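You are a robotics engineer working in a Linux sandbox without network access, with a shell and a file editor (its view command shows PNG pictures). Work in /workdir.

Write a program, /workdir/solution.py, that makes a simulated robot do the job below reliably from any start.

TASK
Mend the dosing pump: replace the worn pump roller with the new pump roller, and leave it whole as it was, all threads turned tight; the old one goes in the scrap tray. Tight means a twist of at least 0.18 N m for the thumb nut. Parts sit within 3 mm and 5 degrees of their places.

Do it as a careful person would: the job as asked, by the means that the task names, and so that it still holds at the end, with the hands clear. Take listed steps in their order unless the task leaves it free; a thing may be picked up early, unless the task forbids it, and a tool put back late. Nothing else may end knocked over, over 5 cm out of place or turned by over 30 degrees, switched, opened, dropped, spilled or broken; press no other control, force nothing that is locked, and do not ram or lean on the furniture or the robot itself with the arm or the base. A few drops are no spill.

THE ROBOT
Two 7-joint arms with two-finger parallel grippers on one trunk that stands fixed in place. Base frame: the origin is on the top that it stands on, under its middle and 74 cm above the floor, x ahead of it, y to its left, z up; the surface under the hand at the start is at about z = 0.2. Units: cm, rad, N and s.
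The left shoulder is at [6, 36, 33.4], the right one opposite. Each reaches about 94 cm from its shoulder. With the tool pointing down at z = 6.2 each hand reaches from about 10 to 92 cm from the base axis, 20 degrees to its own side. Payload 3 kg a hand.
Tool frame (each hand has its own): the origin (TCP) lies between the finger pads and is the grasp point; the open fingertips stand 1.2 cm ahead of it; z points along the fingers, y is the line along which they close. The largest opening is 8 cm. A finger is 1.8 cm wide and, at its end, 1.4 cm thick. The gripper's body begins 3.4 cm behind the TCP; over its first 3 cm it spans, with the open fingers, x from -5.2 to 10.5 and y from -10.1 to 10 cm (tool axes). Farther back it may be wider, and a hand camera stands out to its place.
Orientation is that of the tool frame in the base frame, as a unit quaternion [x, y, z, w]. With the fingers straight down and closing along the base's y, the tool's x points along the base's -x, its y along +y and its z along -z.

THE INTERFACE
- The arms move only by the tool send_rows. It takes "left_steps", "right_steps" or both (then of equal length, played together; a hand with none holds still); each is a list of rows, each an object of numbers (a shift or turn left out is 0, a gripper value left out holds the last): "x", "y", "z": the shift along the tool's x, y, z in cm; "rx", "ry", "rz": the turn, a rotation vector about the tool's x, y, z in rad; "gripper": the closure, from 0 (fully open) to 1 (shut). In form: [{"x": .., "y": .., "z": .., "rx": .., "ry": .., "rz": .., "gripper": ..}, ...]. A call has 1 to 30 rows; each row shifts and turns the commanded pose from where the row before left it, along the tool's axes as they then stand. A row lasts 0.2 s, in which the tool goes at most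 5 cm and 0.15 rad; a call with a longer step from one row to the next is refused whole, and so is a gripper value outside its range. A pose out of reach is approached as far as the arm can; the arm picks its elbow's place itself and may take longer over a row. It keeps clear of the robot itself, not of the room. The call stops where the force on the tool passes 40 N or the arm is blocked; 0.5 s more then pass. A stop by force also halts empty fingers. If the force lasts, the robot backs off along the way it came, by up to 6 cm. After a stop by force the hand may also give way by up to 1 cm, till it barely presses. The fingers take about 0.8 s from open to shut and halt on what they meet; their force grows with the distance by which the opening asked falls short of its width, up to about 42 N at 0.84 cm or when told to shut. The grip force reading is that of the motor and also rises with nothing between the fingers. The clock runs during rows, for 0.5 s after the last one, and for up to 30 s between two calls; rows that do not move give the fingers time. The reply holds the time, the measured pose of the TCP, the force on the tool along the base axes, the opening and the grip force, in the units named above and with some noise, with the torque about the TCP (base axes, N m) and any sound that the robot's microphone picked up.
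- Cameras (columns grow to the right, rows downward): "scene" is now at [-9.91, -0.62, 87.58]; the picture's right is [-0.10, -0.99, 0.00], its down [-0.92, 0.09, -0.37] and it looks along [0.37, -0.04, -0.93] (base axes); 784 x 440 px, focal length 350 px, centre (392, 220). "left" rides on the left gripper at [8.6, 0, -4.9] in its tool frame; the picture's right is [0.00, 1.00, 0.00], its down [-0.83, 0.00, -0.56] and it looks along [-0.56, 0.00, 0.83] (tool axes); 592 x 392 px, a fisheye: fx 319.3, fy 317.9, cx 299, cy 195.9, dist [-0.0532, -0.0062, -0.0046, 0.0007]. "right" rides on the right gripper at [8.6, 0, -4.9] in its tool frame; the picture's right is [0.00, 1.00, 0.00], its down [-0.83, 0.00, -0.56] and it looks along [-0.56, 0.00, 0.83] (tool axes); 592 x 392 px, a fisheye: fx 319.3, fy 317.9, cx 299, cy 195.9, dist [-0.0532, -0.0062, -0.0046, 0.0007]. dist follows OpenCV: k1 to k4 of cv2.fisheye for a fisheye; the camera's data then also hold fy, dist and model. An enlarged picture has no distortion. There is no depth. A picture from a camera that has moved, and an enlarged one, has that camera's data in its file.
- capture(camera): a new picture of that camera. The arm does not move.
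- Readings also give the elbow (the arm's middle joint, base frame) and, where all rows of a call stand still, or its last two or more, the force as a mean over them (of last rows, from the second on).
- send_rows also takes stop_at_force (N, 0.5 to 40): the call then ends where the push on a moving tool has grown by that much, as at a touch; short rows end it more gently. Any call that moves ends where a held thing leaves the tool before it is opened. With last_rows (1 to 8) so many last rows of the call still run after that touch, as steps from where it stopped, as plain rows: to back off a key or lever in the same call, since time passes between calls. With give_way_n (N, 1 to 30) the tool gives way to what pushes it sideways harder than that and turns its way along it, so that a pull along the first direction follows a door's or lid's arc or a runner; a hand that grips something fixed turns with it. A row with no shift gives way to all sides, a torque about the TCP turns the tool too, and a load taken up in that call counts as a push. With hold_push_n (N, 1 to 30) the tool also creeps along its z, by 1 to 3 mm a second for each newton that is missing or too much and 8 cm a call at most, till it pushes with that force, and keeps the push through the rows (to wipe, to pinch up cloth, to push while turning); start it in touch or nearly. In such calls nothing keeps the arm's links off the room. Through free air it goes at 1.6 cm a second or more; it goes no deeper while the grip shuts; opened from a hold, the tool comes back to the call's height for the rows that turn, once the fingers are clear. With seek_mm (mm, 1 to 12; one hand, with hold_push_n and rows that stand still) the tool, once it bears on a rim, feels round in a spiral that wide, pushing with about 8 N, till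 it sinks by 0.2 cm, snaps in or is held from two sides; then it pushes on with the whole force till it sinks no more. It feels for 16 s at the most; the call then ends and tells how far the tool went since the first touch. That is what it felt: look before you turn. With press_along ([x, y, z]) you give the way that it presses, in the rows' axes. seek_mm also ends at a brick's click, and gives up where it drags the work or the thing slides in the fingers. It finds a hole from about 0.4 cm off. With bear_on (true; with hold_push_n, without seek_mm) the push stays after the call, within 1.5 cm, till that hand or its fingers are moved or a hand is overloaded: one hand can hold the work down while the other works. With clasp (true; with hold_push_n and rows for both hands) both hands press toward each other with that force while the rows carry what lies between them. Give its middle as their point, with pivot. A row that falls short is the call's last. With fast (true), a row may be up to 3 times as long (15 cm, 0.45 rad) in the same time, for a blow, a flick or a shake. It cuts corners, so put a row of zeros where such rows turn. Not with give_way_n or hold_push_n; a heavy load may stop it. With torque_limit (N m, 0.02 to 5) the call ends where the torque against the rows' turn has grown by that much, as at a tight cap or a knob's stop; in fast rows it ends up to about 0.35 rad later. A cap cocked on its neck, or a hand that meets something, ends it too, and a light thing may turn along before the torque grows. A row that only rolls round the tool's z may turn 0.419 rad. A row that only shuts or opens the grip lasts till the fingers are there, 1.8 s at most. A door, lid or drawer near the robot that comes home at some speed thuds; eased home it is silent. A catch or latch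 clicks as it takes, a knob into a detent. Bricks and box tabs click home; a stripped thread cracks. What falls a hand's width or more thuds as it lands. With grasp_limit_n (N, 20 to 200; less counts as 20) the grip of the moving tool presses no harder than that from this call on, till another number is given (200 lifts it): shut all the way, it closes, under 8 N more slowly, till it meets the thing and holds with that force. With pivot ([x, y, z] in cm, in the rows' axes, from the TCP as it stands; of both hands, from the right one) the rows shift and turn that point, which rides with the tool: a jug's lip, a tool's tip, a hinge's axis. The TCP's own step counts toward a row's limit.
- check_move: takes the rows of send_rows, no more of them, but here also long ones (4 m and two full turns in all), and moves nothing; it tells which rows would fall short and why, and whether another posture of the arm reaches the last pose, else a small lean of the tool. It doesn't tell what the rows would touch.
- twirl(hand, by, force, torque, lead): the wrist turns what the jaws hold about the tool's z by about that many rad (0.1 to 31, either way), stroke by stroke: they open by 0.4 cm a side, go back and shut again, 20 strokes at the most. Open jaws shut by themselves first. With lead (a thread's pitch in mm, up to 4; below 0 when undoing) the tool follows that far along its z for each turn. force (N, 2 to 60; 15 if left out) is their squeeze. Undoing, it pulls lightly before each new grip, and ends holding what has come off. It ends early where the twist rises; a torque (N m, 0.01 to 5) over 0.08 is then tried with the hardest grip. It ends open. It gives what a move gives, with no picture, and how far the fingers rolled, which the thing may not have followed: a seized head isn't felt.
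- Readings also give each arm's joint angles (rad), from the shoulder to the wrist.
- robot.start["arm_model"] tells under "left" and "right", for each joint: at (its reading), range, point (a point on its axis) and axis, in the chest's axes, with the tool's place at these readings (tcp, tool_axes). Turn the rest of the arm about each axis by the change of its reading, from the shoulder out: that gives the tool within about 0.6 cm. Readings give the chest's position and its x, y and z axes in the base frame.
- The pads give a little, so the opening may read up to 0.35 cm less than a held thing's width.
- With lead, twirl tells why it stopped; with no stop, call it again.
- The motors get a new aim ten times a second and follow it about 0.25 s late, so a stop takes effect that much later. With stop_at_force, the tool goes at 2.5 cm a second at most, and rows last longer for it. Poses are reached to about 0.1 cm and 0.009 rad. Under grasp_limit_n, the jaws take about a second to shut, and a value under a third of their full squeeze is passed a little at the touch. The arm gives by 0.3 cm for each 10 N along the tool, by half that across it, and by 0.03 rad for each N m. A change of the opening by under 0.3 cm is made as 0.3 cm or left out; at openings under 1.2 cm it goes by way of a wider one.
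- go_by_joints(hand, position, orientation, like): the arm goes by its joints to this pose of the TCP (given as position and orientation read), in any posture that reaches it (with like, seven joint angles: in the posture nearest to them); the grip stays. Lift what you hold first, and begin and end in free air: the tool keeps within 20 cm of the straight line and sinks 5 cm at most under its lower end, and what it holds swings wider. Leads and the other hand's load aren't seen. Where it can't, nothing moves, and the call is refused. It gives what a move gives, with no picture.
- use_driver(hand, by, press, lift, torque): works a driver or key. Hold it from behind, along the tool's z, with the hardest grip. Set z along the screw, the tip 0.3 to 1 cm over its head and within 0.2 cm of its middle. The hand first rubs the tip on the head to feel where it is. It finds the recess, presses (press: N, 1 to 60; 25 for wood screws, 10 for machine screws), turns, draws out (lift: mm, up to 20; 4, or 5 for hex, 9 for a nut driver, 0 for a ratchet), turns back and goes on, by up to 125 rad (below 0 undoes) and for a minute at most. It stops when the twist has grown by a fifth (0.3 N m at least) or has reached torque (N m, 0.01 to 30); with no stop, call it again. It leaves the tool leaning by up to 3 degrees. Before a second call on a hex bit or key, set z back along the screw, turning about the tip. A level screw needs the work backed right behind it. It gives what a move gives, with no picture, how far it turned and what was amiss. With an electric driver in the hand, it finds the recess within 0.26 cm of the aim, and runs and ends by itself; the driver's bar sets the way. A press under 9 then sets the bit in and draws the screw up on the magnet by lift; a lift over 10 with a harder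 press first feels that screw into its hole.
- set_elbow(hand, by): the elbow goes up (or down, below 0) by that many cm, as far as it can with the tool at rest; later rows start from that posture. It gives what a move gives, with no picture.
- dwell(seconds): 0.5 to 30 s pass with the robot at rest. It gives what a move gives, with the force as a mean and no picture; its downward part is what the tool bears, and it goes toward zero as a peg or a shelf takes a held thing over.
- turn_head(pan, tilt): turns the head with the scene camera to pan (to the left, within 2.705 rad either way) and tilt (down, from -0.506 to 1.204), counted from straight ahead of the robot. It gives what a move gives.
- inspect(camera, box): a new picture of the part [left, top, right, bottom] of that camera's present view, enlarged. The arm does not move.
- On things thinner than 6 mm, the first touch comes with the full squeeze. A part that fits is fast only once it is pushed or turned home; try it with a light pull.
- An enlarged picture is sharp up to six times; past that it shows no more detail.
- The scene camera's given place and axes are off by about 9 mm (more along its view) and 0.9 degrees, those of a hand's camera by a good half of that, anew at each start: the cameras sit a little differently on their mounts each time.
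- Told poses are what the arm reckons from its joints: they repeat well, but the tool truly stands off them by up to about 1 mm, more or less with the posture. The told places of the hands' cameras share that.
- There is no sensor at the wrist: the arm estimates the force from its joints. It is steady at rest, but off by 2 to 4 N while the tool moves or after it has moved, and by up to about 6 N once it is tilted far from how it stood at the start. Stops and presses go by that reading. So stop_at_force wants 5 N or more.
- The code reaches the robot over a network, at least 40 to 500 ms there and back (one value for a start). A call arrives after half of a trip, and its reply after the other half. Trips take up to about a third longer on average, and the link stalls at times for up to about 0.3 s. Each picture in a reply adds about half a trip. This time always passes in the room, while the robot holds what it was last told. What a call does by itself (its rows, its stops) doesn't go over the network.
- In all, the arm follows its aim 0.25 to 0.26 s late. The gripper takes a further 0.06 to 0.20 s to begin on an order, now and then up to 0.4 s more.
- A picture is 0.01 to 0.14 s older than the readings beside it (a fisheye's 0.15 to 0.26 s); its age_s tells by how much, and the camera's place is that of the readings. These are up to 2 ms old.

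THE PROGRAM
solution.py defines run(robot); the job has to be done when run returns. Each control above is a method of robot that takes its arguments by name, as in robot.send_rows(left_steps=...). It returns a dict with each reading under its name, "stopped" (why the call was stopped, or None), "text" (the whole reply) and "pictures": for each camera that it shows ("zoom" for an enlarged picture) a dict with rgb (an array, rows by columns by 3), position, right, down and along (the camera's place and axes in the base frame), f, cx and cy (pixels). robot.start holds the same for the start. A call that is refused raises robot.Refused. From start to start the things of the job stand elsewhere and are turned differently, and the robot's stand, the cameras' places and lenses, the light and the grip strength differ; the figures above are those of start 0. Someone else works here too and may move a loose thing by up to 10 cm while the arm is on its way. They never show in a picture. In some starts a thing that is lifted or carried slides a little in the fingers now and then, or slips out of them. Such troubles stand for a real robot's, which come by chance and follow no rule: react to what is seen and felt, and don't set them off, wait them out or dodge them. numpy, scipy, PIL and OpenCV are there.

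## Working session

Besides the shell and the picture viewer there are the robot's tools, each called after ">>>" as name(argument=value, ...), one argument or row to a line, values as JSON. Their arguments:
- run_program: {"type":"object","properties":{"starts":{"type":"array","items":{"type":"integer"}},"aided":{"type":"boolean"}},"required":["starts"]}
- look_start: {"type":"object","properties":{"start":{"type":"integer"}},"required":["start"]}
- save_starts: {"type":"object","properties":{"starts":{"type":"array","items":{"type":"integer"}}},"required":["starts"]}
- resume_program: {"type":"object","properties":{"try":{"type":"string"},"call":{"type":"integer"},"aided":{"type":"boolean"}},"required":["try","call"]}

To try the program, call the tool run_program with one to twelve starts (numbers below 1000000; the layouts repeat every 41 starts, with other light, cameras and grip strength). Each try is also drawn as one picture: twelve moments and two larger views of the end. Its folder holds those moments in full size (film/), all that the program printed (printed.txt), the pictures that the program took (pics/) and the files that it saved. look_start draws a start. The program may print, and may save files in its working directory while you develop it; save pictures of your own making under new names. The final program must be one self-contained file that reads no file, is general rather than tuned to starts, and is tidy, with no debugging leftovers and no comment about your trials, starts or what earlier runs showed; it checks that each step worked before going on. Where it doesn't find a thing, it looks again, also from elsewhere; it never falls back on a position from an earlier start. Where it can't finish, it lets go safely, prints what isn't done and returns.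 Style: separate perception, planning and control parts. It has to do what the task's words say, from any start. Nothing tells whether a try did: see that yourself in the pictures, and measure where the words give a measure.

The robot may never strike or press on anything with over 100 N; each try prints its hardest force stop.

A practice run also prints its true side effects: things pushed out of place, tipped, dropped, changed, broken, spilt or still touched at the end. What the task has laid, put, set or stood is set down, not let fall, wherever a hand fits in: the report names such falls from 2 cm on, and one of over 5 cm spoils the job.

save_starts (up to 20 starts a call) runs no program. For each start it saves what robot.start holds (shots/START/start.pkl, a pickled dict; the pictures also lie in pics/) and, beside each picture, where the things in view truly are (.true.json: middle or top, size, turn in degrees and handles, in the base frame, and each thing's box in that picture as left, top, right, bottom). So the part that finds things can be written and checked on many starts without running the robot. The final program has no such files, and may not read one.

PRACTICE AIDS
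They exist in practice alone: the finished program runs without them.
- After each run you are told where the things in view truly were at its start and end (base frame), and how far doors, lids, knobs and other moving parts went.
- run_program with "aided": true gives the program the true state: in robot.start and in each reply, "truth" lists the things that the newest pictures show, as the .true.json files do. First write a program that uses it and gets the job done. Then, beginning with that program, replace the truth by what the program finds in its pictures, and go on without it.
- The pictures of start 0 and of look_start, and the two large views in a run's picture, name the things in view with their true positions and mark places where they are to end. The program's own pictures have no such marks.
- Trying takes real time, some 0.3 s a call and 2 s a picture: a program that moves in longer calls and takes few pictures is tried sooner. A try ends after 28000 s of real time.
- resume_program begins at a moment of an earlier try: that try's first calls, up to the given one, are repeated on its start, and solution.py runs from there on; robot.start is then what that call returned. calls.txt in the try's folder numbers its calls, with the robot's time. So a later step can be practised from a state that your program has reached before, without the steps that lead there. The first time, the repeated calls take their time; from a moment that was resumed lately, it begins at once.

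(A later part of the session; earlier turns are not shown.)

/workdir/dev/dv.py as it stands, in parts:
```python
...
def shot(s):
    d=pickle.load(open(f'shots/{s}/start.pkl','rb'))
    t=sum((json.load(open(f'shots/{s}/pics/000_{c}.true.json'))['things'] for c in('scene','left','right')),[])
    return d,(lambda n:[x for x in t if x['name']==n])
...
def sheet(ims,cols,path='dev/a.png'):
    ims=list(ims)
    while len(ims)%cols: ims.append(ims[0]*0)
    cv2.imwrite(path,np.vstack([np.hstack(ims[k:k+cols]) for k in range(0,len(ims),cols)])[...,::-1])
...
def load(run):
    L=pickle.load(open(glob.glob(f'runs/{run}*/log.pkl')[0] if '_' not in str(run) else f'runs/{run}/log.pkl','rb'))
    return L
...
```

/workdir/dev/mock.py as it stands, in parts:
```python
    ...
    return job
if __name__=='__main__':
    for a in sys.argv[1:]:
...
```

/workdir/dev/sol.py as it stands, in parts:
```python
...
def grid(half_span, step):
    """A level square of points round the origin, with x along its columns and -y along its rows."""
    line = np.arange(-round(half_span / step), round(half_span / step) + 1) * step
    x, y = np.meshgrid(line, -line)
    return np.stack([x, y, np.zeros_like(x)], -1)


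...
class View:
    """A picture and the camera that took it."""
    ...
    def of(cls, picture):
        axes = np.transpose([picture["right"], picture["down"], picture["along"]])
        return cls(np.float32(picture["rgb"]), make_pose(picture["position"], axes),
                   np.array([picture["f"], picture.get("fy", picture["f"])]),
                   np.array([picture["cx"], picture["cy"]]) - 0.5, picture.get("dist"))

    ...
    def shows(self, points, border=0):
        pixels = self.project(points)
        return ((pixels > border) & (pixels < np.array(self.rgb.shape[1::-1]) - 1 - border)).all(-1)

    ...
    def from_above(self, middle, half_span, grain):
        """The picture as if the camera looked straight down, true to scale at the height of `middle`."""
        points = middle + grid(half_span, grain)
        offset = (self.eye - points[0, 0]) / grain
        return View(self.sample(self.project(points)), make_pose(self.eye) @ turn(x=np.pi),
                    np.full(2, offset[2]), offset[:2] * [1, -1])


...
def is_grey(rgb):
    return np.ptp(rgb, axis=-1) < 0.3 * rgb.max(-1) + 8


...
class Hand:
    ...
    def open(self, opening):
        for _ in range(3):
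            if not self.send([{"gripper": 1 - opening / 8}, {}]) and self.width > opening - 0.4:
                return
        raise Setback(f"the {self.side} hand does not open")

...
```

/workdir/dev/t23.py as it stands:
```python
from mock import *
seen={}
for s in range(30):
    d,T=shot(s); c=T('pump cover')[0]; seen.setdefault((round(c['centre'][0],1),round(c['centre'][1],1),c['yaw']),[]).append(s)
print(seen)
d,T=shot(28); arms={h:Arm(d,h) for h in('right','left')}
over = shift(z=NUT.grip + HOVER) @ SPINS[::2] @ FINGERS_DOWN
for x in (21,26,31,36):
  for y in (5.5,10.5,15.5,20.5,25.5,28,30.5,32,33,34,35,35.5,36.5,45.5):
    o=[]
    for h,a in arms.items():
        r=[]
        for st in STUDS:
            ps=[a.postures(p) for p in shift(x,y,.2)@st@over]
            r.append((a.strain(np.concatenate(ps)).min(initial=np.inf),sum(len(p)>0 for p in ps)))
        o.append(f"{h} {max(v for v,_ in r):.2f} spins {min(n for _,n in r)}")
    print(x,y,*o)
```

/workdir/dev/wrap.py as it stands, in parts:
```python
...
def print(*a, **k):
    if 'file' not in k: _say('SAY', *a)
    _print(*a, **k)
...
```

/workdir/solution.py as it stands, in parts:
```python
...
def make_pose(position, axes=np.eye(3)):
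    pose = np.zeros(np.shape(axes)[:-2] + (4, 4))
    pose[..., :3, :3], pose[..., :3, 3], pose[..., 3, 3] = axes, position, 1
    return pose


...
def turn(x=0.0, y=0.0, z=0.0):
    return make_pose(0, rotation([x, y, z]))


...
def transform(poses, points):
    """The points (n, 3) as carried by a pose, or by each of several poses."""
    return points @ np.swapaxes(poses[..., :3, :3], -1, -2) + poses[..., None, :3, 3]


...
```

View /tmp/s69.png

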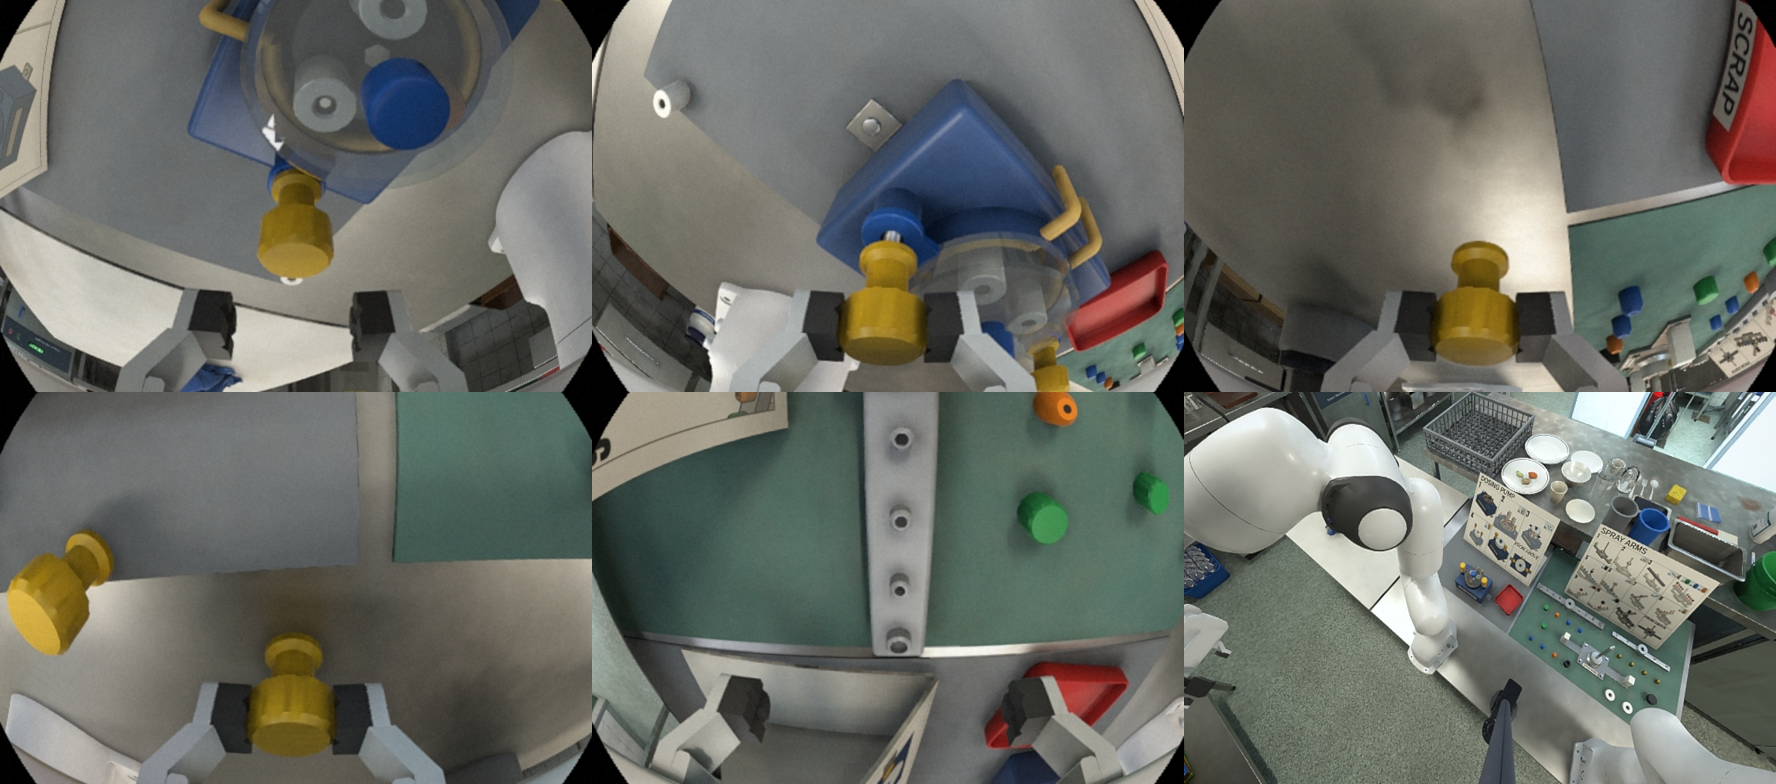

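```bash
cd /workdir && OMP_NUM_THREADS=1 python dev/t23.py
```

```text
{(26.0, 10.5, -90.0): [0, 7, 8, 10, 13, 16, 17, 18, 19, 20, 21, 24, 26], (31.0, 15.5, -90.0): [1, 2, 6, 12, 14, 29], (31.0, 10.5, -90.0): [3, 9, 22, 25], (31.0, 45.5, -90.0): [4], (53.4, -44.9, -45.0): [5], (21.0, 10.5, -90.0): [11], (31.0, 20.5, -90.0): [15], (31.0, 35.5, -90.0): [23, 27, 28]}
21 5.5 right 0.88 spins 12 left 3.02 spins 12
21 10.5 right 0.08 spins 12 left 2.92 spins 12
21 15.5 right 0.00 spins 12 left 4.79 spins 12
21 20.5 right 0.01 spins 12 left 7.50 spins 12
21 25.5 right 0.01 spins 12 left 9.47 spins 12
21 28 right 0.01 spins 12 left 9.98 spins 12
21 30.5 right 0.00 spins 12 left 10.11 spins 12
21 32 right 0.01 spins 12 left 9.98 spins 12
21 33 right 0.00 spins 12 left 9.82 spins 12
21 34 right 0.00 spins 12 left 9.60 spins 12
21 35 right 0.00 spins 12 left 9.32 spins 12
21 35.5 right 0.01 spins 12 left 9.17 spins 12
21 36.5 right 0.01 spins 12 left 9.17 spins 12
21 45.5 right inf spins 0 left 9.72 spins 12
26 5.5 right 0.31 spins 12 left 3.91 spins 12
26 10.5 right 0.03 spins 12 left 2.95 spins 12
26 15.5 right 0.01 spins 12 left 2.92 spins 12
26 20.5 right 0.01 spins 12 left 3.73 spins 12
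26 25.5 right 0.01 spins 12 left 5.09 spins 12
26 28 right 0.00 spins 12 left 5.43 spins 12
26 30.5 right 0.00 spins 12 left 5.51 spins 12
26 32 right 0.01 spins 12 left 5.43 spins 12
26 33 right 0.01 spins 12 left 5.33 spins 12
26 34 right 0.01 spins 12 left 5.18 spins 12
26 35 right 0.00 spins 11 left 5.00 spins 12
26 35.5 right 0.00 spins 11 left 4.89 spins 12
26 36.5 right inf spins 0 left 4.89 spins 12
26 45.5 right inf spins 0 left 5.26 spins 12
31 5.5 right 0.09 spins 12 left 1.31 spins 12
31 10.5 right 0.00 spins 12 left 3.99 spins 12
31 15.5 right 0.01 spins 12 left 3.06 spins 12
31 20.5 right 0.01 spins 12 left 3.13 spins 12
31 25.5 right 0.00 spins 12 left 3.26 spins 12
31 28 right 0.00 spins 12 left 3.03 spins 12
31 30.5 right 0.00 spins 12 left 2.93 spins 12
31 32 right 0.00 spins 12 left 2.93 spins 12
31 33 right 0.00 spins 12 left 2.93 spins 12
31 34 right 0.00 spins 12 left 2.94 spins 12
31 35 right inf spins 0 left 2.94 spins 12
31 35.5 right inf spins 0 left 2.94 spins 12
31 36.5 right inf spins 0 left 2.94 spins 12
31 45.5 right inf spins 0 left 3.15 spins 12
36 5.5 right 0.01 spins 12 left 0.87 spins 12
36 10.5 right 0.01 spins 12 left 1.08 spins 12
36 15.5 right 0.01 spins 12 left 2.80 spins 12
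36 20.5 right 0.01 spins 12 left 3.82 spins 12
36 25.5 right 0.00 spins 12 left 3.37 spins 12
36 28 right 0.00 spins 12 left 3.30 spins 12
36 30.5 right 0.01 spins 12 left 3.88 spins 12
36 32 right 0.01 spins 12 left 3.91 spins 12
36 33 right inf spins 0 left 3.75 spins 12
36 34 right inf spins 0 left 3.62 spins 12
36 35 right inf spins 0 left 3.52 spins 12
36 35.5 right inf spins 0 left 3.51 spins 12
36 36.5 right inf spins 0 left 3.51 spins 12
36 45.5 right inf spins 0 left 3.32 spins 12
```

```bash
cd /workdir && cat src/3_perception.py
```

```text
# ======================================================================================================
# Perception
# ======================================================================================================

LEVEL = np.array([1, 1, 0, 0, 0, 0.2])         # how far a fit may shift along and turn about each axis
RESTING = np.array([1, 1, 0.1, 0.02, 0.02, 0.3])
LOOSE = np.array([1, 1, 0.15, 0.06, 0.06, 0.3])
SLID = np.array([0.15, 0.03, 0.15, 0, 0, 0.05])
SWIVELLED = np.array([0.15, 0.03, 0.15, 0.005, 0.08, 0.05])
SHIFTED = np.array([2, 2, 2, 0, 0, 0.03])
TO_AND_FRO = np.array([2, 0, 0, 0, 0, 0.03])
FREE = np.array([1, 1, 1, 0.3, 0.3, 0.3])
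MOUNT_PLAY = np.array([0.6, 0.6, 1.0, 0.012, 0.012, 0.012, 0.012])


@dataclass
class View:
    """A picture and the camera that took it."""
    rgb: np.ndarray
    pose: np.ndarray
    focal: np.ndarray
    centre: np.ndarray
    fisheye: list = None

    @classmethod
    def of(cls, picture):
        axes = np.transpose([picture["right"], picture["down"], picture["along"]])
        return cls(np.float32(picture["rgb"]), make_pose(picture["position"], axes),
                   np.array([picture["f"], picture.get("fy", picture["f"])]),
                   np.array([picture["cx"], picture["cy"]]) - 0.5, picture.get("dist"))

    @property
    def eye(self):
        return place_of(self.pose)

    def corrected(self, mount):
        """The view with the camera's error (shift, turn, share of focal length) taken out."""
        return replace(self, pose=self.pose @ make_pose(mount[:3], rotation(mount[3:6])),
                       focal=self.focal * (1 + mount[6]))

    def project(self, points):
        rays = (points - self.eye) @ self.pose[:3, :3]
        angle = np.minimum(np.arctan2(norm(rays[..., :2], axis=-1, keepdims=True), rays[..., 2:]), 1.5)
        radius = np.tan(angle) if self.fisheye is None else angle * np.polyval([*self.fisheye[::-1], 1], angle ** 2)
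        return unit(rays[..., :2]) * radius * self.focal + self.centre

    def shows(self, points, border=0):
        pixels = self.project(points)
        return ((pixels > border) & (pixels < np.array(self.rgb.shape[1::-1]) - 1 - border)).all(-1)

    def sample(self, pixels):
        return cv2.remap(self.rgb, np.float32(pixels), None, cv2.INTER_LINEAR, borderMode=cv2.BORDER_REPLICATE)

    def from_above(self, middle, half_span, grain):
        """The picture as if the camera looked straight down, true to scale at the height of `middle`."""
        points = middle + grid(half_span, grain)
        offset = (self.eye - points[0, 0]) / grain
        return View(self.sample(self.project(points)), make_pose(self.eye) @ turn(x=np.pi),
                    np.full(2, offset[2]), offset[:2] * [1, -1])


class Outline(NamedTuple):
    points: np.ndarray                         # in the shape's own frame
    pixels: np.ndarray
    normals: np.ndarray                        # outward, in the picture
    colours: np.ndarray                        # indices into the shape's colours


class Sighting(NamedTuple):
    score: float
    pose: np.ndarray


def outline(view, shape, pose):
    """Evenly spaced points on the edges that the shape shows at this pose."""
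    eye = transform(inv(pose), view.eye[None])[0]
    facing = [(colour, points) for colour, points, side in shape.circles if side * unit(eye - points[0])[2] > 0.3]
    spacing = 1.5 * shape.grain * view.focal[0] / norm(eye - shape.middle)
    loops, hulls = [], []
    for colour, points in shape.pieces + facing:
        pixels = view.project(transform(pose, points))
        order = cv2.convexHull(np.float32(pixels), returnPoints=False)[:, 0]
        after = np.roll(order, -1)
        sides = pixels[after] - pixels[order]
        normals = unit(sides[:, ::-1] * [1, -1])
        way = np.append(0, np.cumsum(norm(sides, axis=1) + 1e-6))
        at = np.interp(evenly(np.clip(int(way[-1] / spacing), 4, 200), way[-1]), way, np.arange(len(way)))
        side, share = at.astype(int), at[:, None] % 1
        spaced = [values[order[side]] * (1 - share) + values[after[side]] * share for values in (points, pixels)]
        labels = [np.full(len(at), label) for label in (shape.colours.index(colour), len(loops))]
        loops.append((*spaced, normals[side], *labels))
        hulls.append((normals, (normals * pixels[order]).sum(1)))
    points, pixels, normals, colours, loop = map(np.concatenate, zip(*loops))
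    keep = np.ones(len(points), bool)
    for index, (outward, offsets) in enumerate(hulls[:len(shape.pieces)]):
        outside = (pixels @ outward.T - offsets).max(1)
        apart = (loop == index) | (colours != shape.colours.index(shape.pieces[index][0]))
        keep &= np.where(loop < len(shape.pieces), apart | (outside > 0.4 * spacing), outside < -0.4 * spacing)
    return Outline(points[keep], pixels[keep], normals[keep], colours[keep])


def edge_field(rgb, colour):
    """Edges as complex numbers of size 0 to 1 that point out of the colour; for PALE the angle is doubled."""
    smooth = cv2.GaussianBlur(colour(rgb), (0, 0), 0.9)
    slope = -(cv2.Sobel(smooth, -1, 1, 0) + 1j * cv2.Sobel(smooth, -1, 0, 1)) / 8
    size = np.abs(slope) + 1e-6
    return (slope / size) ** (2 if colour is PALE else 1) * size / np.hypot(size, 0.06)


def search(view, shape, middle, half_span, rests=None, least=0.3):
    """Rough sightings, best first, of the shape resting on a level square round `middle`."""
    middle = middle + shape.middle[2] * UP
    above = view.eye[2] - middle[2]
    if above < 1.5 * shape.height:
        return []
    tile = int(np.clip(4 * above / shape.height, 8, 60)) // 2 * 2 + 1
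    border = int(2.2 * shape.radius / shape.grain) + tile
    flat = view.from_above(middle, half_span + border * shape.grain, shape.grain)
    ground = middle - shape.middle[2] * UP + grid(half_span + border * shape.grain, shape.grain)
    fields = np.stack([edge_field(flat.rgb, colour) for colour in shape.colours])
    fields = np.complex64(fields * view.shows(ground + shape.middle[2] * UP))
    windows = sliding_window_view(fields, (tile, tile), axis=(1, 2))
    powers = np.array([2 if colour is PALE else 1 for colour in shape.colours])
    to_edge = cv2.distanceTransform(np.uint8(np.abs(fields[0]) < 0.7), cv2.DIST_C, 3)
    sightings = []
    for row, column in product(range(border + tile // 4, len(ground) - border + tile // 2, tile), repeat=2):
        if to_edge[row, column] > tile / 2 + shape.radius / shape.grain:
            continue
        for rest in rests or shape.rests:
            edges = outline(flat, shape, make_pose(ground[row, column]) @ rest)
            left, top = np.clip(np.rint(edges.pixels).astype(int) - tile // 2, 0, windows.shape[1] - 1).T
            wanted = np.complex64((edges.normals @ [1, -1j]) ** powers[edges.colours])
            scores = np.tensordot(wanted, windows[edges.colours, top, left], 1).real / len(wanted)
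            down, right = np.array(np.unravel_index(scores.argmax(), scores.shape)) - tile // 2
            if scores.max() > least:
                sightings.append(Sighting(scores.max(), make_pose(ground[row + down, column + right]) @ rest))
    return best_first(sightings)


def distinct(sightings, shape, each=1):
    """The sightings, with at most `each` of them for one and the same place."""
    kept = []
    for sighting in sightings:
        middle = shape.middle_at(sighting.pose)
        if sum(norm(shape.middle_at(other.pose) - middle) < shape.radius for other in kept) < each:
            kept.append(sighting)
            yield sighting


def find_edges(view, shape, pose, reach):
    """The outline moved onto the picture's edges within `reach` cm, and how clear each is (0 to 1)."""
    edges = outline(view, shape, pose)
    reach = max(reach * view.focal[0] / norm(view.eye - shape.middle_at(pose)), 1.0)
    steps = np.arange(-round(4 * reach) - 8, round(4 * reach) + 9) / 4
    across = edges.pixels[:, None] + steps[:, None] * edges.normals[:, None]
    along = edges.normals[:, None, ::-1] * [1, -1]
    before, middle, after = (view.sample(across + side * along) for side in (-1, 0, 1))
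    profile = (before + middle + after) / 3
    change = norm(profile[:, 4:-12] - profile[:, 12:-4], axis=-1)
    straight = change ** 2 / (change ** 2 + 2 * norm((after - before)[:, 8:-8], axis=-1) ** 2 + 4)
    contrast = np.zeros_like(change)
    for index, colour in enumerate(shape.colours):
        tones = colour(profile[edges.colours == index])
        fall = tones[:, :-16] - tones[:, 16:]
        contrast[edges.colours == index] = np.clip(np.abs(fall) / 0.15 if colour is PALE else fall / 0.35, 0, 1)
    peak = np.pad((change[:, 1:-1] >= change[:, :-2]) & (change[:, 1:-1] >= change[:, 2:]), ((0, 0), (1, 1)))
    clarity = peak * contrast * straight
    best = (clarity * np.sqrt(change) * np.exp(-0.5 * (steps[8:-8] / reach) ** 2)).argmax(1)
    each = np.arange(len(best))
    return (edges._replace(pixels=across[each, best + 8]),
            clarity[each, best] * view.shows(transform(pose, edges.points), 3))


def fit_edges(shape, arrangement, play, reach):
    """Finds the values, each of about the size in `play`, at which the shape's edges match the pictures.

    `arrangement(values)` gives pairs of a view and the shape's pose in it. Returns the values and a score.
    """
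    values = np.zeros(len(play))
    for reach in np.geomspace(reach, 0.8 * shape.grain, 7):
        found = [find_edges(view, shape, pose, reach) for view, pose in arrangement(values * play)]

        def misfit(trial):
            return np.concatenate([((view.project(transform(pose, edges.points)) - edges.pixels) * edges.normals).sum(1)
                                   for (view, pose), (edges, _) in zip(arrangement(trial * play), found)])

        errors, clarity = misfit(values), np.concatenate([clarity for _, clarity in found]) + 1e-6
        slopes = np.array([(misfit(values + nudge) - errors) / 1e-3 for nudge in 1e-3 * np.eye(len(play))])
        step = np.zeros(len(play))
        for _ in range(6):
            left = errors + step @ slopes
            usual = max(np.average(np.sqrt(np.abs(left)), weights=clarity ** 2) ** 2, 0.3)
            weighted = slopes * clarity ** 2 / (1 + (left / (1.5 * usual)) ** 2) / (4 * usual) ** 2
            step = np.linalg.solve(weighted @ slopes.T + np.eye(len(play)), -weighted @ errors - values)
        values += step
    return values * play, np.mean([match(view, shape, pose) for view, pose in arrangement(values * play)])


def match(view, shape, pose):
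    """The share of the shape's edges that the picture shows right where they should be."""
    return find_edges(view, shape, pose, 0.8 * shape.grain)[1].mean()


def nudged(shape, pose, values, axes=np.eye(3)):
    about = make_pose(shape.middle_at(pose), axes)
    return about @ make_pose(values[:3], rotation(values[3:])) @ inv(about) @ pose


def refine(views, shape, pose, play, reach=None, axes=np.eye(3)):
    """Fits a roughly known pose to the views; `play` counts along and about `axes`."""
    values, score = fit_edges(shape, lambda values: product(views, [nudged(shape, pose, values, axes)]),
                              play, reach or 3 * shape.grain)
    return Sighting(score, nudged(shape, pose, values, axes))


def fit_askew(views, shape, sightings):
    """Fits a thing that may lie any way, by refining poses scattered round the best sightings so far."""
    random = np.random.default_rng(0)
    for _ in range(120):
        sightings = best_first(sightings)[:5]
        pose = sightings[random.integers(len(sightings))].pose
        tipped = pose @ shift(z=shape.waist) @ turn(*random.normal(0, 0.3, 3)) @ shift(z=-shape.waist)
        nearer = random.normal(0, 1.2) * unit(views[0].eye - place_of(pose))
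        sightings.append(refine(views, shape, make_pose(nearer) @ tipped, FREE, 6 * shape.grain))
    return best_of(sightings)


def best_first(sightings):
    return sorted(sightings, key=lambda sighting: -sighting.score)


def best_of(sightings):
    return max(sightings, key=lambda sighting: sighting.score, default=Sighting(0.0, None))


def spot(view, shape, middle, half_span, play=RESTING, rests=None, possible=bool):
    """The best sighting in one view of a thing that rests near `middle`."""
    rough = filter(possible, search(view, shape, middle, half_span, rests))
    return best_of(refine([view], shape, sighting.pose, play) for sighting in islice(distinct(rough, shape, 2), 4))


def is_white(view, shape, pose):
    """Whether the inside of the outline is colourless and light."""
    pixels = outline(view, shape, pose).pixels
    inside = view.sample((0.75 * pixels + 0.25 * pixels.mean(0))[None])[0]
    return is_grey(inside).mean() > 0.8 and np.percentile(inside, 80) > 0.9 * min(np.median(view.rgb), 150)


def is_grey(rgb):
    return np.ptp(rgb, axis=-1) < 0.3 * rgb.max(-1) + 8


def settled(views, shape, pose, before):
    """The fitted pose made unique: upright if it nearly is, and turned as before or with its y level."""
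    if shape.reversible and lean_of(pose) > np.pi / 2:
        pose = pose @ shift(z=shape.height) @ turn(y=np.pi)
    if lean_of(pose) < 0.08:
        upright = nudged(shape, pose, np.append(np.zeros(3), np.cross(pose[:3, 2], UP)))
        pose = refine(views, shape, upright, LEVEL + [0, 0, 1, 0, 0, 0]).pose
    if shape in (COVER, TRAY):
        return max(pose, pose @ turn(z=np.pi), key=lambda option: option[:3, 1] @ before[:3, 1])
    return pose @ turn(z=np.arctan2(pose[2, 1], pose[2, 0]))


def calibrate(views, shape, pose):
    """The error of a hand's camera and the true sighting, from views of a thing that rests near the pose."""
    foot = on_bench(place_of(pose))
    system, offsets = [0.01 * np.eye(5)], [np.zeros(5)]
    for view in views:
        score, appears = best_of(spot(view, shape, foot + rise * UP, 4, SHIFTED, [make_pose(-foot) @ pose])
                                 for rise in (-1.5, 0, 1.5))
        if appears is not None:
            system.append(score ** 4 * np.hstack([-view.pose[:3, :3], np.eye(3, 2)]))
            offsets.append(score ** 4 * (shape.middle_at(appears) - shape.middle_at(pose)))
    rough = np.linalg.lstsq(np.concatenate(system), np.concatenate(offsets), rcond=None)[0]
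    mount, pose = np.append(rough[:3], np.zeros(4)), shift(*rough[3:]) @ pose

    def arrangement(values):
        return [(view.corrected(mount + values[:7]), nudged(shape, pose, values[7:])) for view in views]

    values, score = fit_edges(shape, arrangement, np.append(MOUNT_PLAY, LEVEL), 0.7)
    return mount + values[:7], Sighting(score, nudged(shape, pose, values[7:]))


def refine_leaflet(views, pose):
    """The leaflet's pose, set right by its lower edge if the views from close by show that."""
    flat = [view.from_above(place_of(pose), 26, 0.2) for view in views]
    best = best_of(refine(flat, LEAFLET_HEM, pose @ shift(back), TO_AND_FRO, 2.5, pose[:3, :3])
                   for back in (-3, -1.5, 0, 1.5))
    return best.pose if best.score > 0.11 else pose


def bare_radius(view, points):
    """How far round each of the points on the bench the view shows it bare."""
    middle, half_span, grain = points.mean(0), np.ptp(points, axis=0).max() / 2 + 8, 0.25
    flat = view.from_above(middle, half_span, grain)
    bare = is_grey(flat.rgb) & (np.abs(edge_field(flat.rgb, PALE)) < 0.75) & view.shows(middle + grid(half_span, grain))
    columns, rows = np.rint(flat.project(points)).astype(int).T
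    return grain * cv2.distanceTransform(np.uint8(bare), cv2.DIST_L2, 3)[rows, columns]
```

```bash
cd /workdir && cat > dev/far.py <<'E'
import json,glob,sys,numpy as np
for d in sorted(sum((glob.glob(f'runs/{r}_start*') for r in sys.argv[1:]),[])):
    fs=sorted((f for f in glob.glob(d+'/pics/*.json') if ('left' in f or 'right' in f) and '/000_' not in f and 'true' not in f),key=lambda f:int(f.split('/')[-1].split('_')[0]))
    js=[json.load(open(f)) for f in fs]
    def tcp(j):
        r,dn,al=map(np.array,(j['right'],j['down'],j['along'])); x=-0.83*dn-0.56*al; z=-0.56*dn+0.83*al
        return np.array(j['position'])-8.6*x+4.9*z
    P=np.array([tcp(j) for j in js]); pump=P[:5].mean(0)
    far=[(f.split('/')[-1][:5],p.round().astype(int).tolist()) for f,p in zip(fs,P) if np.linalg.norm((p-pump)[:2])>27]
    print(d[5:],len(fs),pump[:2].round(),far[:12])
E
python3 dev/far.py 014 016 018 019 020 | cut -c1-330
```

```text
014_start11 102 [21. 10.] [('213_r', [33, -15, 7]), ('222_r', [33, -15, 12]), ('226_r', [34, -15, 11]), ('393_r', [33, -15, 12]), ('397_r', [34, -15, 12]), ('405_r', [33, -15, 8]), ('411_r', [33, -15, 5]), ('415_r', [33, -15, 8]), ('502_r', [33, -15, 6]), ('511_r', [33, -15, 11]), ('515_r', [33, -15, 11]), ('520_r', [33, -15, 7]
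014_start13 86 [27. 10.] []
014_start17 90 [28. 11.] []
014_start23 125 [31. 35.] [('094_l', [18, 61, 9]), ('099_l', [18, 61, 9]), ('356_l', [18, 61, 9]), ('360_l', [18, 61, 9]), ('365_l', [18, 61, 5]), ('372_l', [18, 61, 2]), ('375_l', [18, 61, 5]), ('668_l', [42, 7, 10]), ('672_l', [42, 7, 10]), ('678_l', [42, 8, 5]), ('683_l', [42, 8, 2]), ('686_l', [42, 8, 5])]
014_start28 89 [32. 36.] []
014_start4 132 [35. 43.] [('338_l', [7, 62, 7]), ('346_l', [7, 62, 11]), ('350_l', [7, 62, 11]), ('464_l', [7, 62, 11]), ('468_l', [7, 62, 11]), ('473_l', [7, 62, 7]), ('480_l', [7, 62, 3]), ('484_l', [7, 62, 6]), ('491_l', [9, 65, 22]), ('497_l', [7, 62, 11]), ('501_l', [7, 62, 11]), ('506_l', [7, 62, 7])]
016_start12 90 [31. 17.] []
016_start14 84 [31. 15.] []
016_start26 93 [26.  9.] []
016_start27 86 [32. 36.] []
016_start29 84 [31. 15.] [('279_r', [39, -12, 7]), ('287_r', [39, -11, 12]), ('291_r', [38, -12, 12]), ('408_r', [38, -12, 12]), ('412_r', [38, -12, 12]), ('423_r', [38, -12, 4]), ('426_r', [38, -11, 8])]
016_start4 85 [34. 46.] []
018_start10 98 [27. 12.] []
018_start15 88 [29. 21.] []
018_start16 88 [24. 10.] []
018_start18 88 [28. 10.] []
018_start19 88 [27. 10.] []
018_start20 91 [27. 11.] []
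018_start21 88 [25. 10.] []
018_start25 93 [32. 10.] []
018_start7 93 [25. 11.] []
018_start8 88 [25. 10.] []
018_start9 94 [29. 12.] []
019_start30 88 [25.  9.] []
019_start31 93 [26. 10.] []
019_start32 88 [26.  9.] []
019_start33 88 [30. 10.] []
019_start34 88 [31. 11.] []
019_start35 88 [33. 11.] []
019_start36 88 [27. 16.] []
019_start37 88 [26. 10.] [('292_r', [37, -17, 7]), ('304_r', [37, -16, 12]), ('308_r', [37, -17, 11]), ('432_r', [37, -16, 11]), ('437_r', [38, -17, 11]), ('444_r', [37, -17, 7]), ('449_r', [37, -17, 4]), ('452_r', [37, -17, 7])]
019_start38 99 [26. 10.] []
019_start39 96 [30. 21.] []
019_start40 90 [32. 16.] []
020_start41 88 [27. 10.] []
020_start42 88 [31. 15.] []
020_start43 89 [31. 16.] []
020_start45 90 [29. 44.] [('338_l', [7, 62, 7]), ('346_l', [7, 62, 10]), ('350_l', [7, 62, 11]), ('466_l', [7, 62, 11]), ('470_l', [7, 62, 11]), ('478_l', [7, 62, 7]), ('483_l', [7, 62, 3]), ('486_l', [7, 62, 7])]
020_start52 94 [21. 10.] []
020_start54 90 [26. 11.] []
020_start58 102 [25. 10.] []
020_start64 90 [31. 37.] [('094_l', [18, 61, 9]), ('098_l', [18, 61, 9]), ('403_l', [18, 61, 9]), ('407_l', [18, 61, 9]), ('412_l', [18, 61, 6]), ('417_l', [18, 61, 2]), ('420_l', [18, 61, 6])]
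020_start67 94 [27. 11.] []
020_start68 93 [30. 36.] [('093_l', [48, 9, 9]), ('098_l', [49, 9, 9])]
020_start69 165 [31. 35.] [('072_r', [44, 6, 9]), ('077_r', [49, 6, 9]), ('080_r', [49, 6, 9]), ('100_r', [48, 5, 9]), ('104_r', [45, 7, 9]), ('214_r', [48, -3, 9]), ('219_r', [48, -2, 9]), ('221_r', [48, -2, 9]), ('250_r', [47, 5, 9]), ('255_r', [45, 8, 9]), ('655_l', [11, 12, 6]), ('670_r', [12, 12, 9])]
020_start81 88 [31. 16.] []
```

>>> save_starts(
  starts=[30,31,32,33,34,35,36,37,38,39,40,69],
)

```text
shots/30: start.pkl, pics/000_scene.true.json, pics/000_right.true.json, pics/000_left.true.json
shots/31: start.pkl, pics/000_scene.true.json, pics/000_right.true.json, pics/000_left.true.json
shots/32: start.pkl, pics/000_scene.true.json, pics/000_right.true.json, pics/000_left.true.json
shots/33: start.pkl, pics/000_scene.true.json, pics/000_right.true.json, pics/000_left.true.json
shots/34: start.pkl, pics/000_scene.true.json, pics/000_right.true.json, pics/000_left.true.json
shots/35: start.pkl, pics/000_scene.true.json, pics/000_right.true.json, pics/000_left.true.json
shots/36: start.pkl, pics/000_scene.true.json, pics/000_right.true.json, pics/000_left.true.json
shots/37: start.pkl, pics/000_scene.true.json, pics/000_right.true.json, pics/000_left.true.json
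shots/38: start.pkl, pics/000_scene.true.json, pics/000_right.true.json, pics/000_left.true.json
shots/39: start.pkl, pics/000_scene.true.json, pics/000_right.true.json, pics/000_left.true.json
shots/40: start.pkl, pics/000_scene.true.json, pics/000_right.true.json, pics/000_left.true.json
shots/69: start.pkl, pics/000_scene.true.json, pics/000_right.true.json, pics/000_left.true.json
```

```bash
cd /workdir && md5sum solution.py && cat src/[1-5]_*.py | md5sum && python3 -c "
from PIL import Image
import glob
fs=['019_start37/pics/292_right.png','019_start37/pics/304_right.png','016_start29/pics/287_right.png','020_start45/pics/346_left.png']
fs+=[sorted(glob.glob('runs/019_start37/pics/*scene.png'))[-1][5:],'016_start29/pics/291_right.png']
ims=[Image.open('runs/'+f).convert('RGB').resize((592,392)) for f in fs]
o=Image.new('RGB',(592*3,392*2))
for i,m in enumerate(ims): o.paste(m,((i%3)*592,(i//3)*392))
o.save('/tmp/s37.png')
"; cat > dev/t24.py <<'E'
from dv import *
for s in range(41):
    d,T=shot(s); c=T('pump cover')[0]; P=make_pose([*c['centre'][:2],.2])@turn(z=np.radians(c['yaw']+90))
    new=min(T('pump roller'),key=lambda x:x['centre'][2]); t=T('doser scrap')[0]
    r=transform(inv(P),np.array([new['centre'],t['top']]))[:,:2]
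    print(s,c['centre'][:2],r[0].round(),round(norm(r[0])),r[1].round(),round(norm(r[1])),end=' | ')
E
python dev/t24.py
```

```text
9d71a240dc977ce97f3ee9cba770834d  solution.py
9d71a240dc977ce97f3ee9cba770834d  -
0 [26.0, 10.5] [-9.  4.] 10 [ -6. -19.] 20 | 1 [31.0, 15.5] [-7. 17.] 18 [ -2. -17.] 17 | 2 [31.0, 15.5] [-1. 22.] 22 [-19.   3.] 19 | 3 [31.0, 10.5] [-13.  11.] 17 [  2. -20.] 20 | 4 [31.0, 45.5] [-12.  17.] 21 [ -3. -19.] 19 | 5 [53.4, -44.9] [10. 10.] 14 [-15.  15.] 21 | 6 [31.0, 15.5] [ 8. -6.] 10 [ -3. -19.] 20 | 7 [26.0, 10.5] [  4. -12.] 12 [ -6. -20.] 20 | 8 [26.0, 10.5] [-14.   9.] 17 [ -5. -16.] 17 | 9 [31.0, 10.5] [10. 13.] 16 [  0. -22.] 22 | 10 [26.0, 10.5] [ 9. -6.] 11 [ -4. -19.] 19 | 11 [21.0, 10.5] [-5. 15.] 16 [ -0. -17.] 17 | 12 [31.0, 15.5] [-2. 21.] 21 [ -2. -16.] 17 | 13 [26.0, 10.5] [-10.  14.] 18 [ -0. -20.] 20 | 14 [31.0, 15.5] [-4. 20.] 21 [  4. -22.] 23 | 15 [31.0, 20.5] [-18.  -3.] 18 [  6. -17.] 18 | 16 [26.0, 10.5] [-10.  -8.] 13 [ -2. -18.] 18 | 17 [26.0, 10.5] [-13.  14.] 19 [  5. -19.] 20 | 18 [26.0, 10.5] [-12.   2.] 12 [-10. -13.] 16 | 19 [26.0, 10.5] [ 9. 20.] 22 [ -3. -17.] 18 | 20 [26.0, 10.5] [16. 19.] 25 [-11. -13.] 17 | 21 [26.0, 10.5] [-7. 11.] 13 [ -9. -17.] 20 | 22 [31.0, 10.5] [-10.  10.] 14 [ -8. -20.] 22 | 23 [31.0, 35.5] [-13.  25.] 29 [ -9. -16.] 19 | 24 [26.0, 10.5] [-9.  6.] 10 [ -1. -18.] 19 | 25 [31.0, 10.5] [-3. 11.] 12 [  0. -21.] 21 | 26 [26.0, 10.5] [-13.  13.] 18 [ -9. -18.] 20 | 27 [31.0, 35.5] [-10.  18.] 20 [  1. -16.] 16 | 28 [31.0, 35.5] [-7. 21.] 22 [  4. -18.] 18 | 29 [31.0, 15.5] [ 0. 16.] 16 [-12. -12.] 17 | 30 [26.0, 10.5] [-3. 16.] 16 [ -4. -16.] 16 | 31 [26.0, 10.5] [-2. 17.] 17 [-12.   8.] 15 | 32 [26.0, 10.5] [-11.  12.] 17 [ -0. -18.] 18 | 33 [31.0, 10.5] [-12.  -8.] 15 [ -2. -20.] 20 |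 34 [31.0, 10.5] [-2. 15.] 15 [  1. -16.] 16 | 35 [31.0, 10.5] [ 3. 15.] 16 [-12. -16.] 20 | 36 [26.0, 15.5] [ 5. 12.] 13 [ -7. -16.] 17 | 37 [26.0, 10.5] [  5. -14.] 15 [ -6. -17.] 18 | 38 [26.0, 10.5] [-13.  -2.] 13 [-10. -14.] 18 | 39 [31.0, 20.5] [-15.   4.] 16 [  2. -17.] 17 | 40 [31.0, 15.5] [-19. -11.] 22 [  2. -20.] 20 | 
```

View /tmp/s37.png

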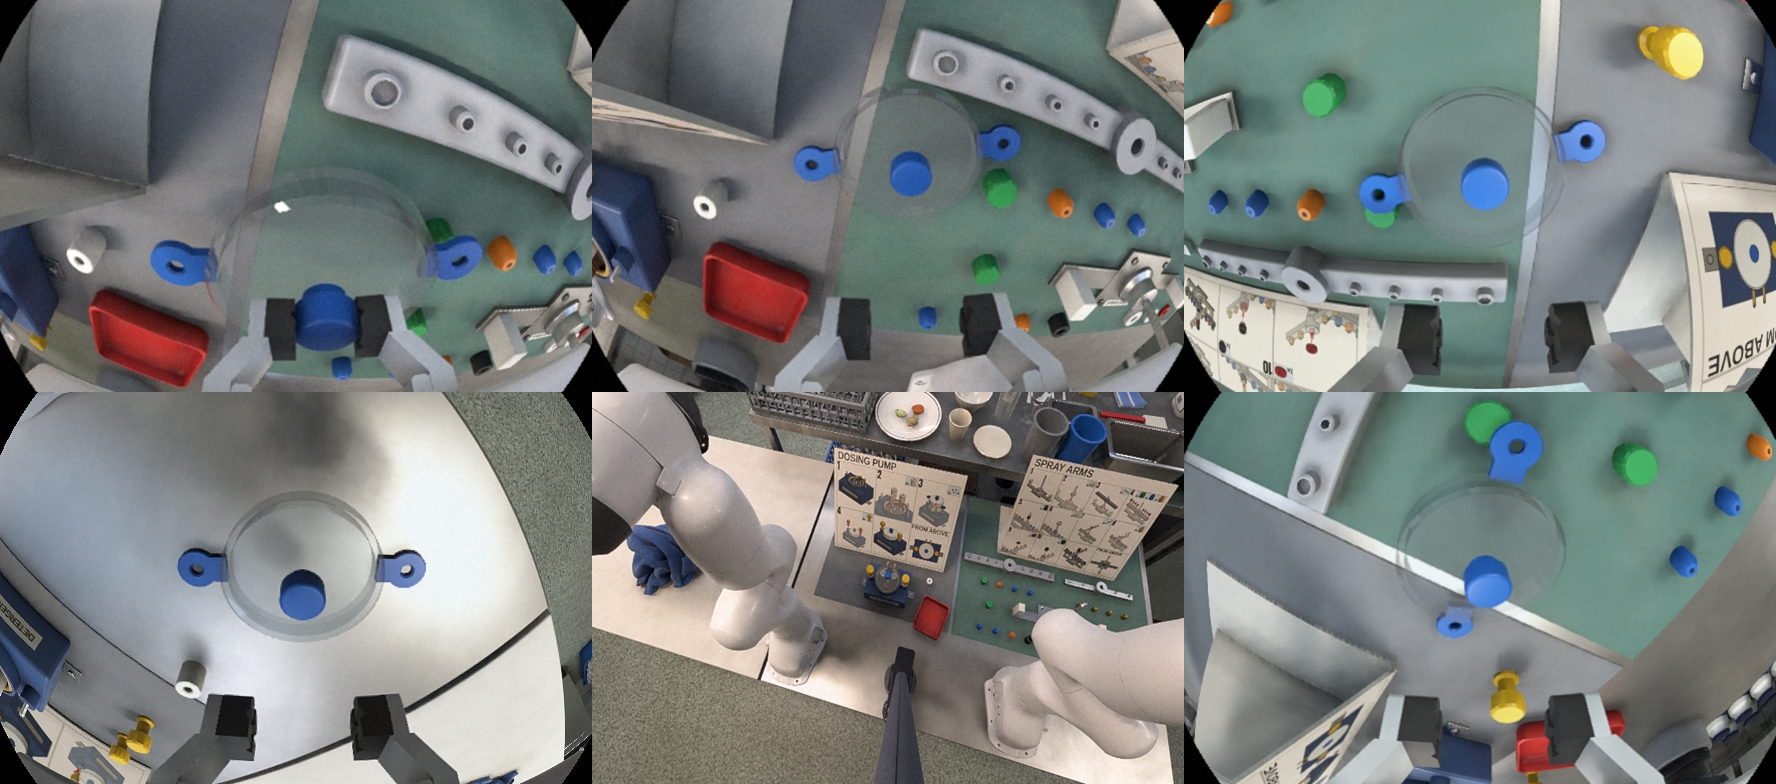

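```bash
cd /workdir && cat > dev/t25.py <<'E'
from dv import *
from PIL import Image
def pic(f):
    j=json.load(open(f[:-4]+'.json')); j['rgb']=np.array(Image.open(f).convert('RGB')); return View.of(j)
def plain(flat,shown):
    shares=(flat+20)/(flat+20).sum(-1,keepdims=True)
    shares=cv2.blur(shares,(3,3))
    return shown&(norm((shares-np.median(shares[shown&is_grey(flat)],0))*[1,2,1],axis=-1)<0.07)
if __name__=='__main__':
  ims=[]
  for d in sorted(glob.glob('runs/019_start*')+glob.glob('runs/020_start*')+['runs/016_start29']):
    s=int(d.split('start')[1]); c=shot(s%41)[1]('pump cover')[0]; mid=np.array([*c['centre'][:2],.2])
    v=pic(sorted(glob.glob(d+'/pics/*scene.png'))[-1]); flat=v.from_above(mid,35,.25).rgb; shown=v.shows(mid+grid(35,.25))
    m=plain(flat,shown); im=np.uint8(flat).copy(); im[~m]=im[~m]*0.5+[120,0,120]
    cv2.putText(im,str(s),(4,16),0,0.5,(255,255,0),2); ims.append(im)
  sheet(ims,6)
E
python dev/t25.py
```

```text
(no output)
```

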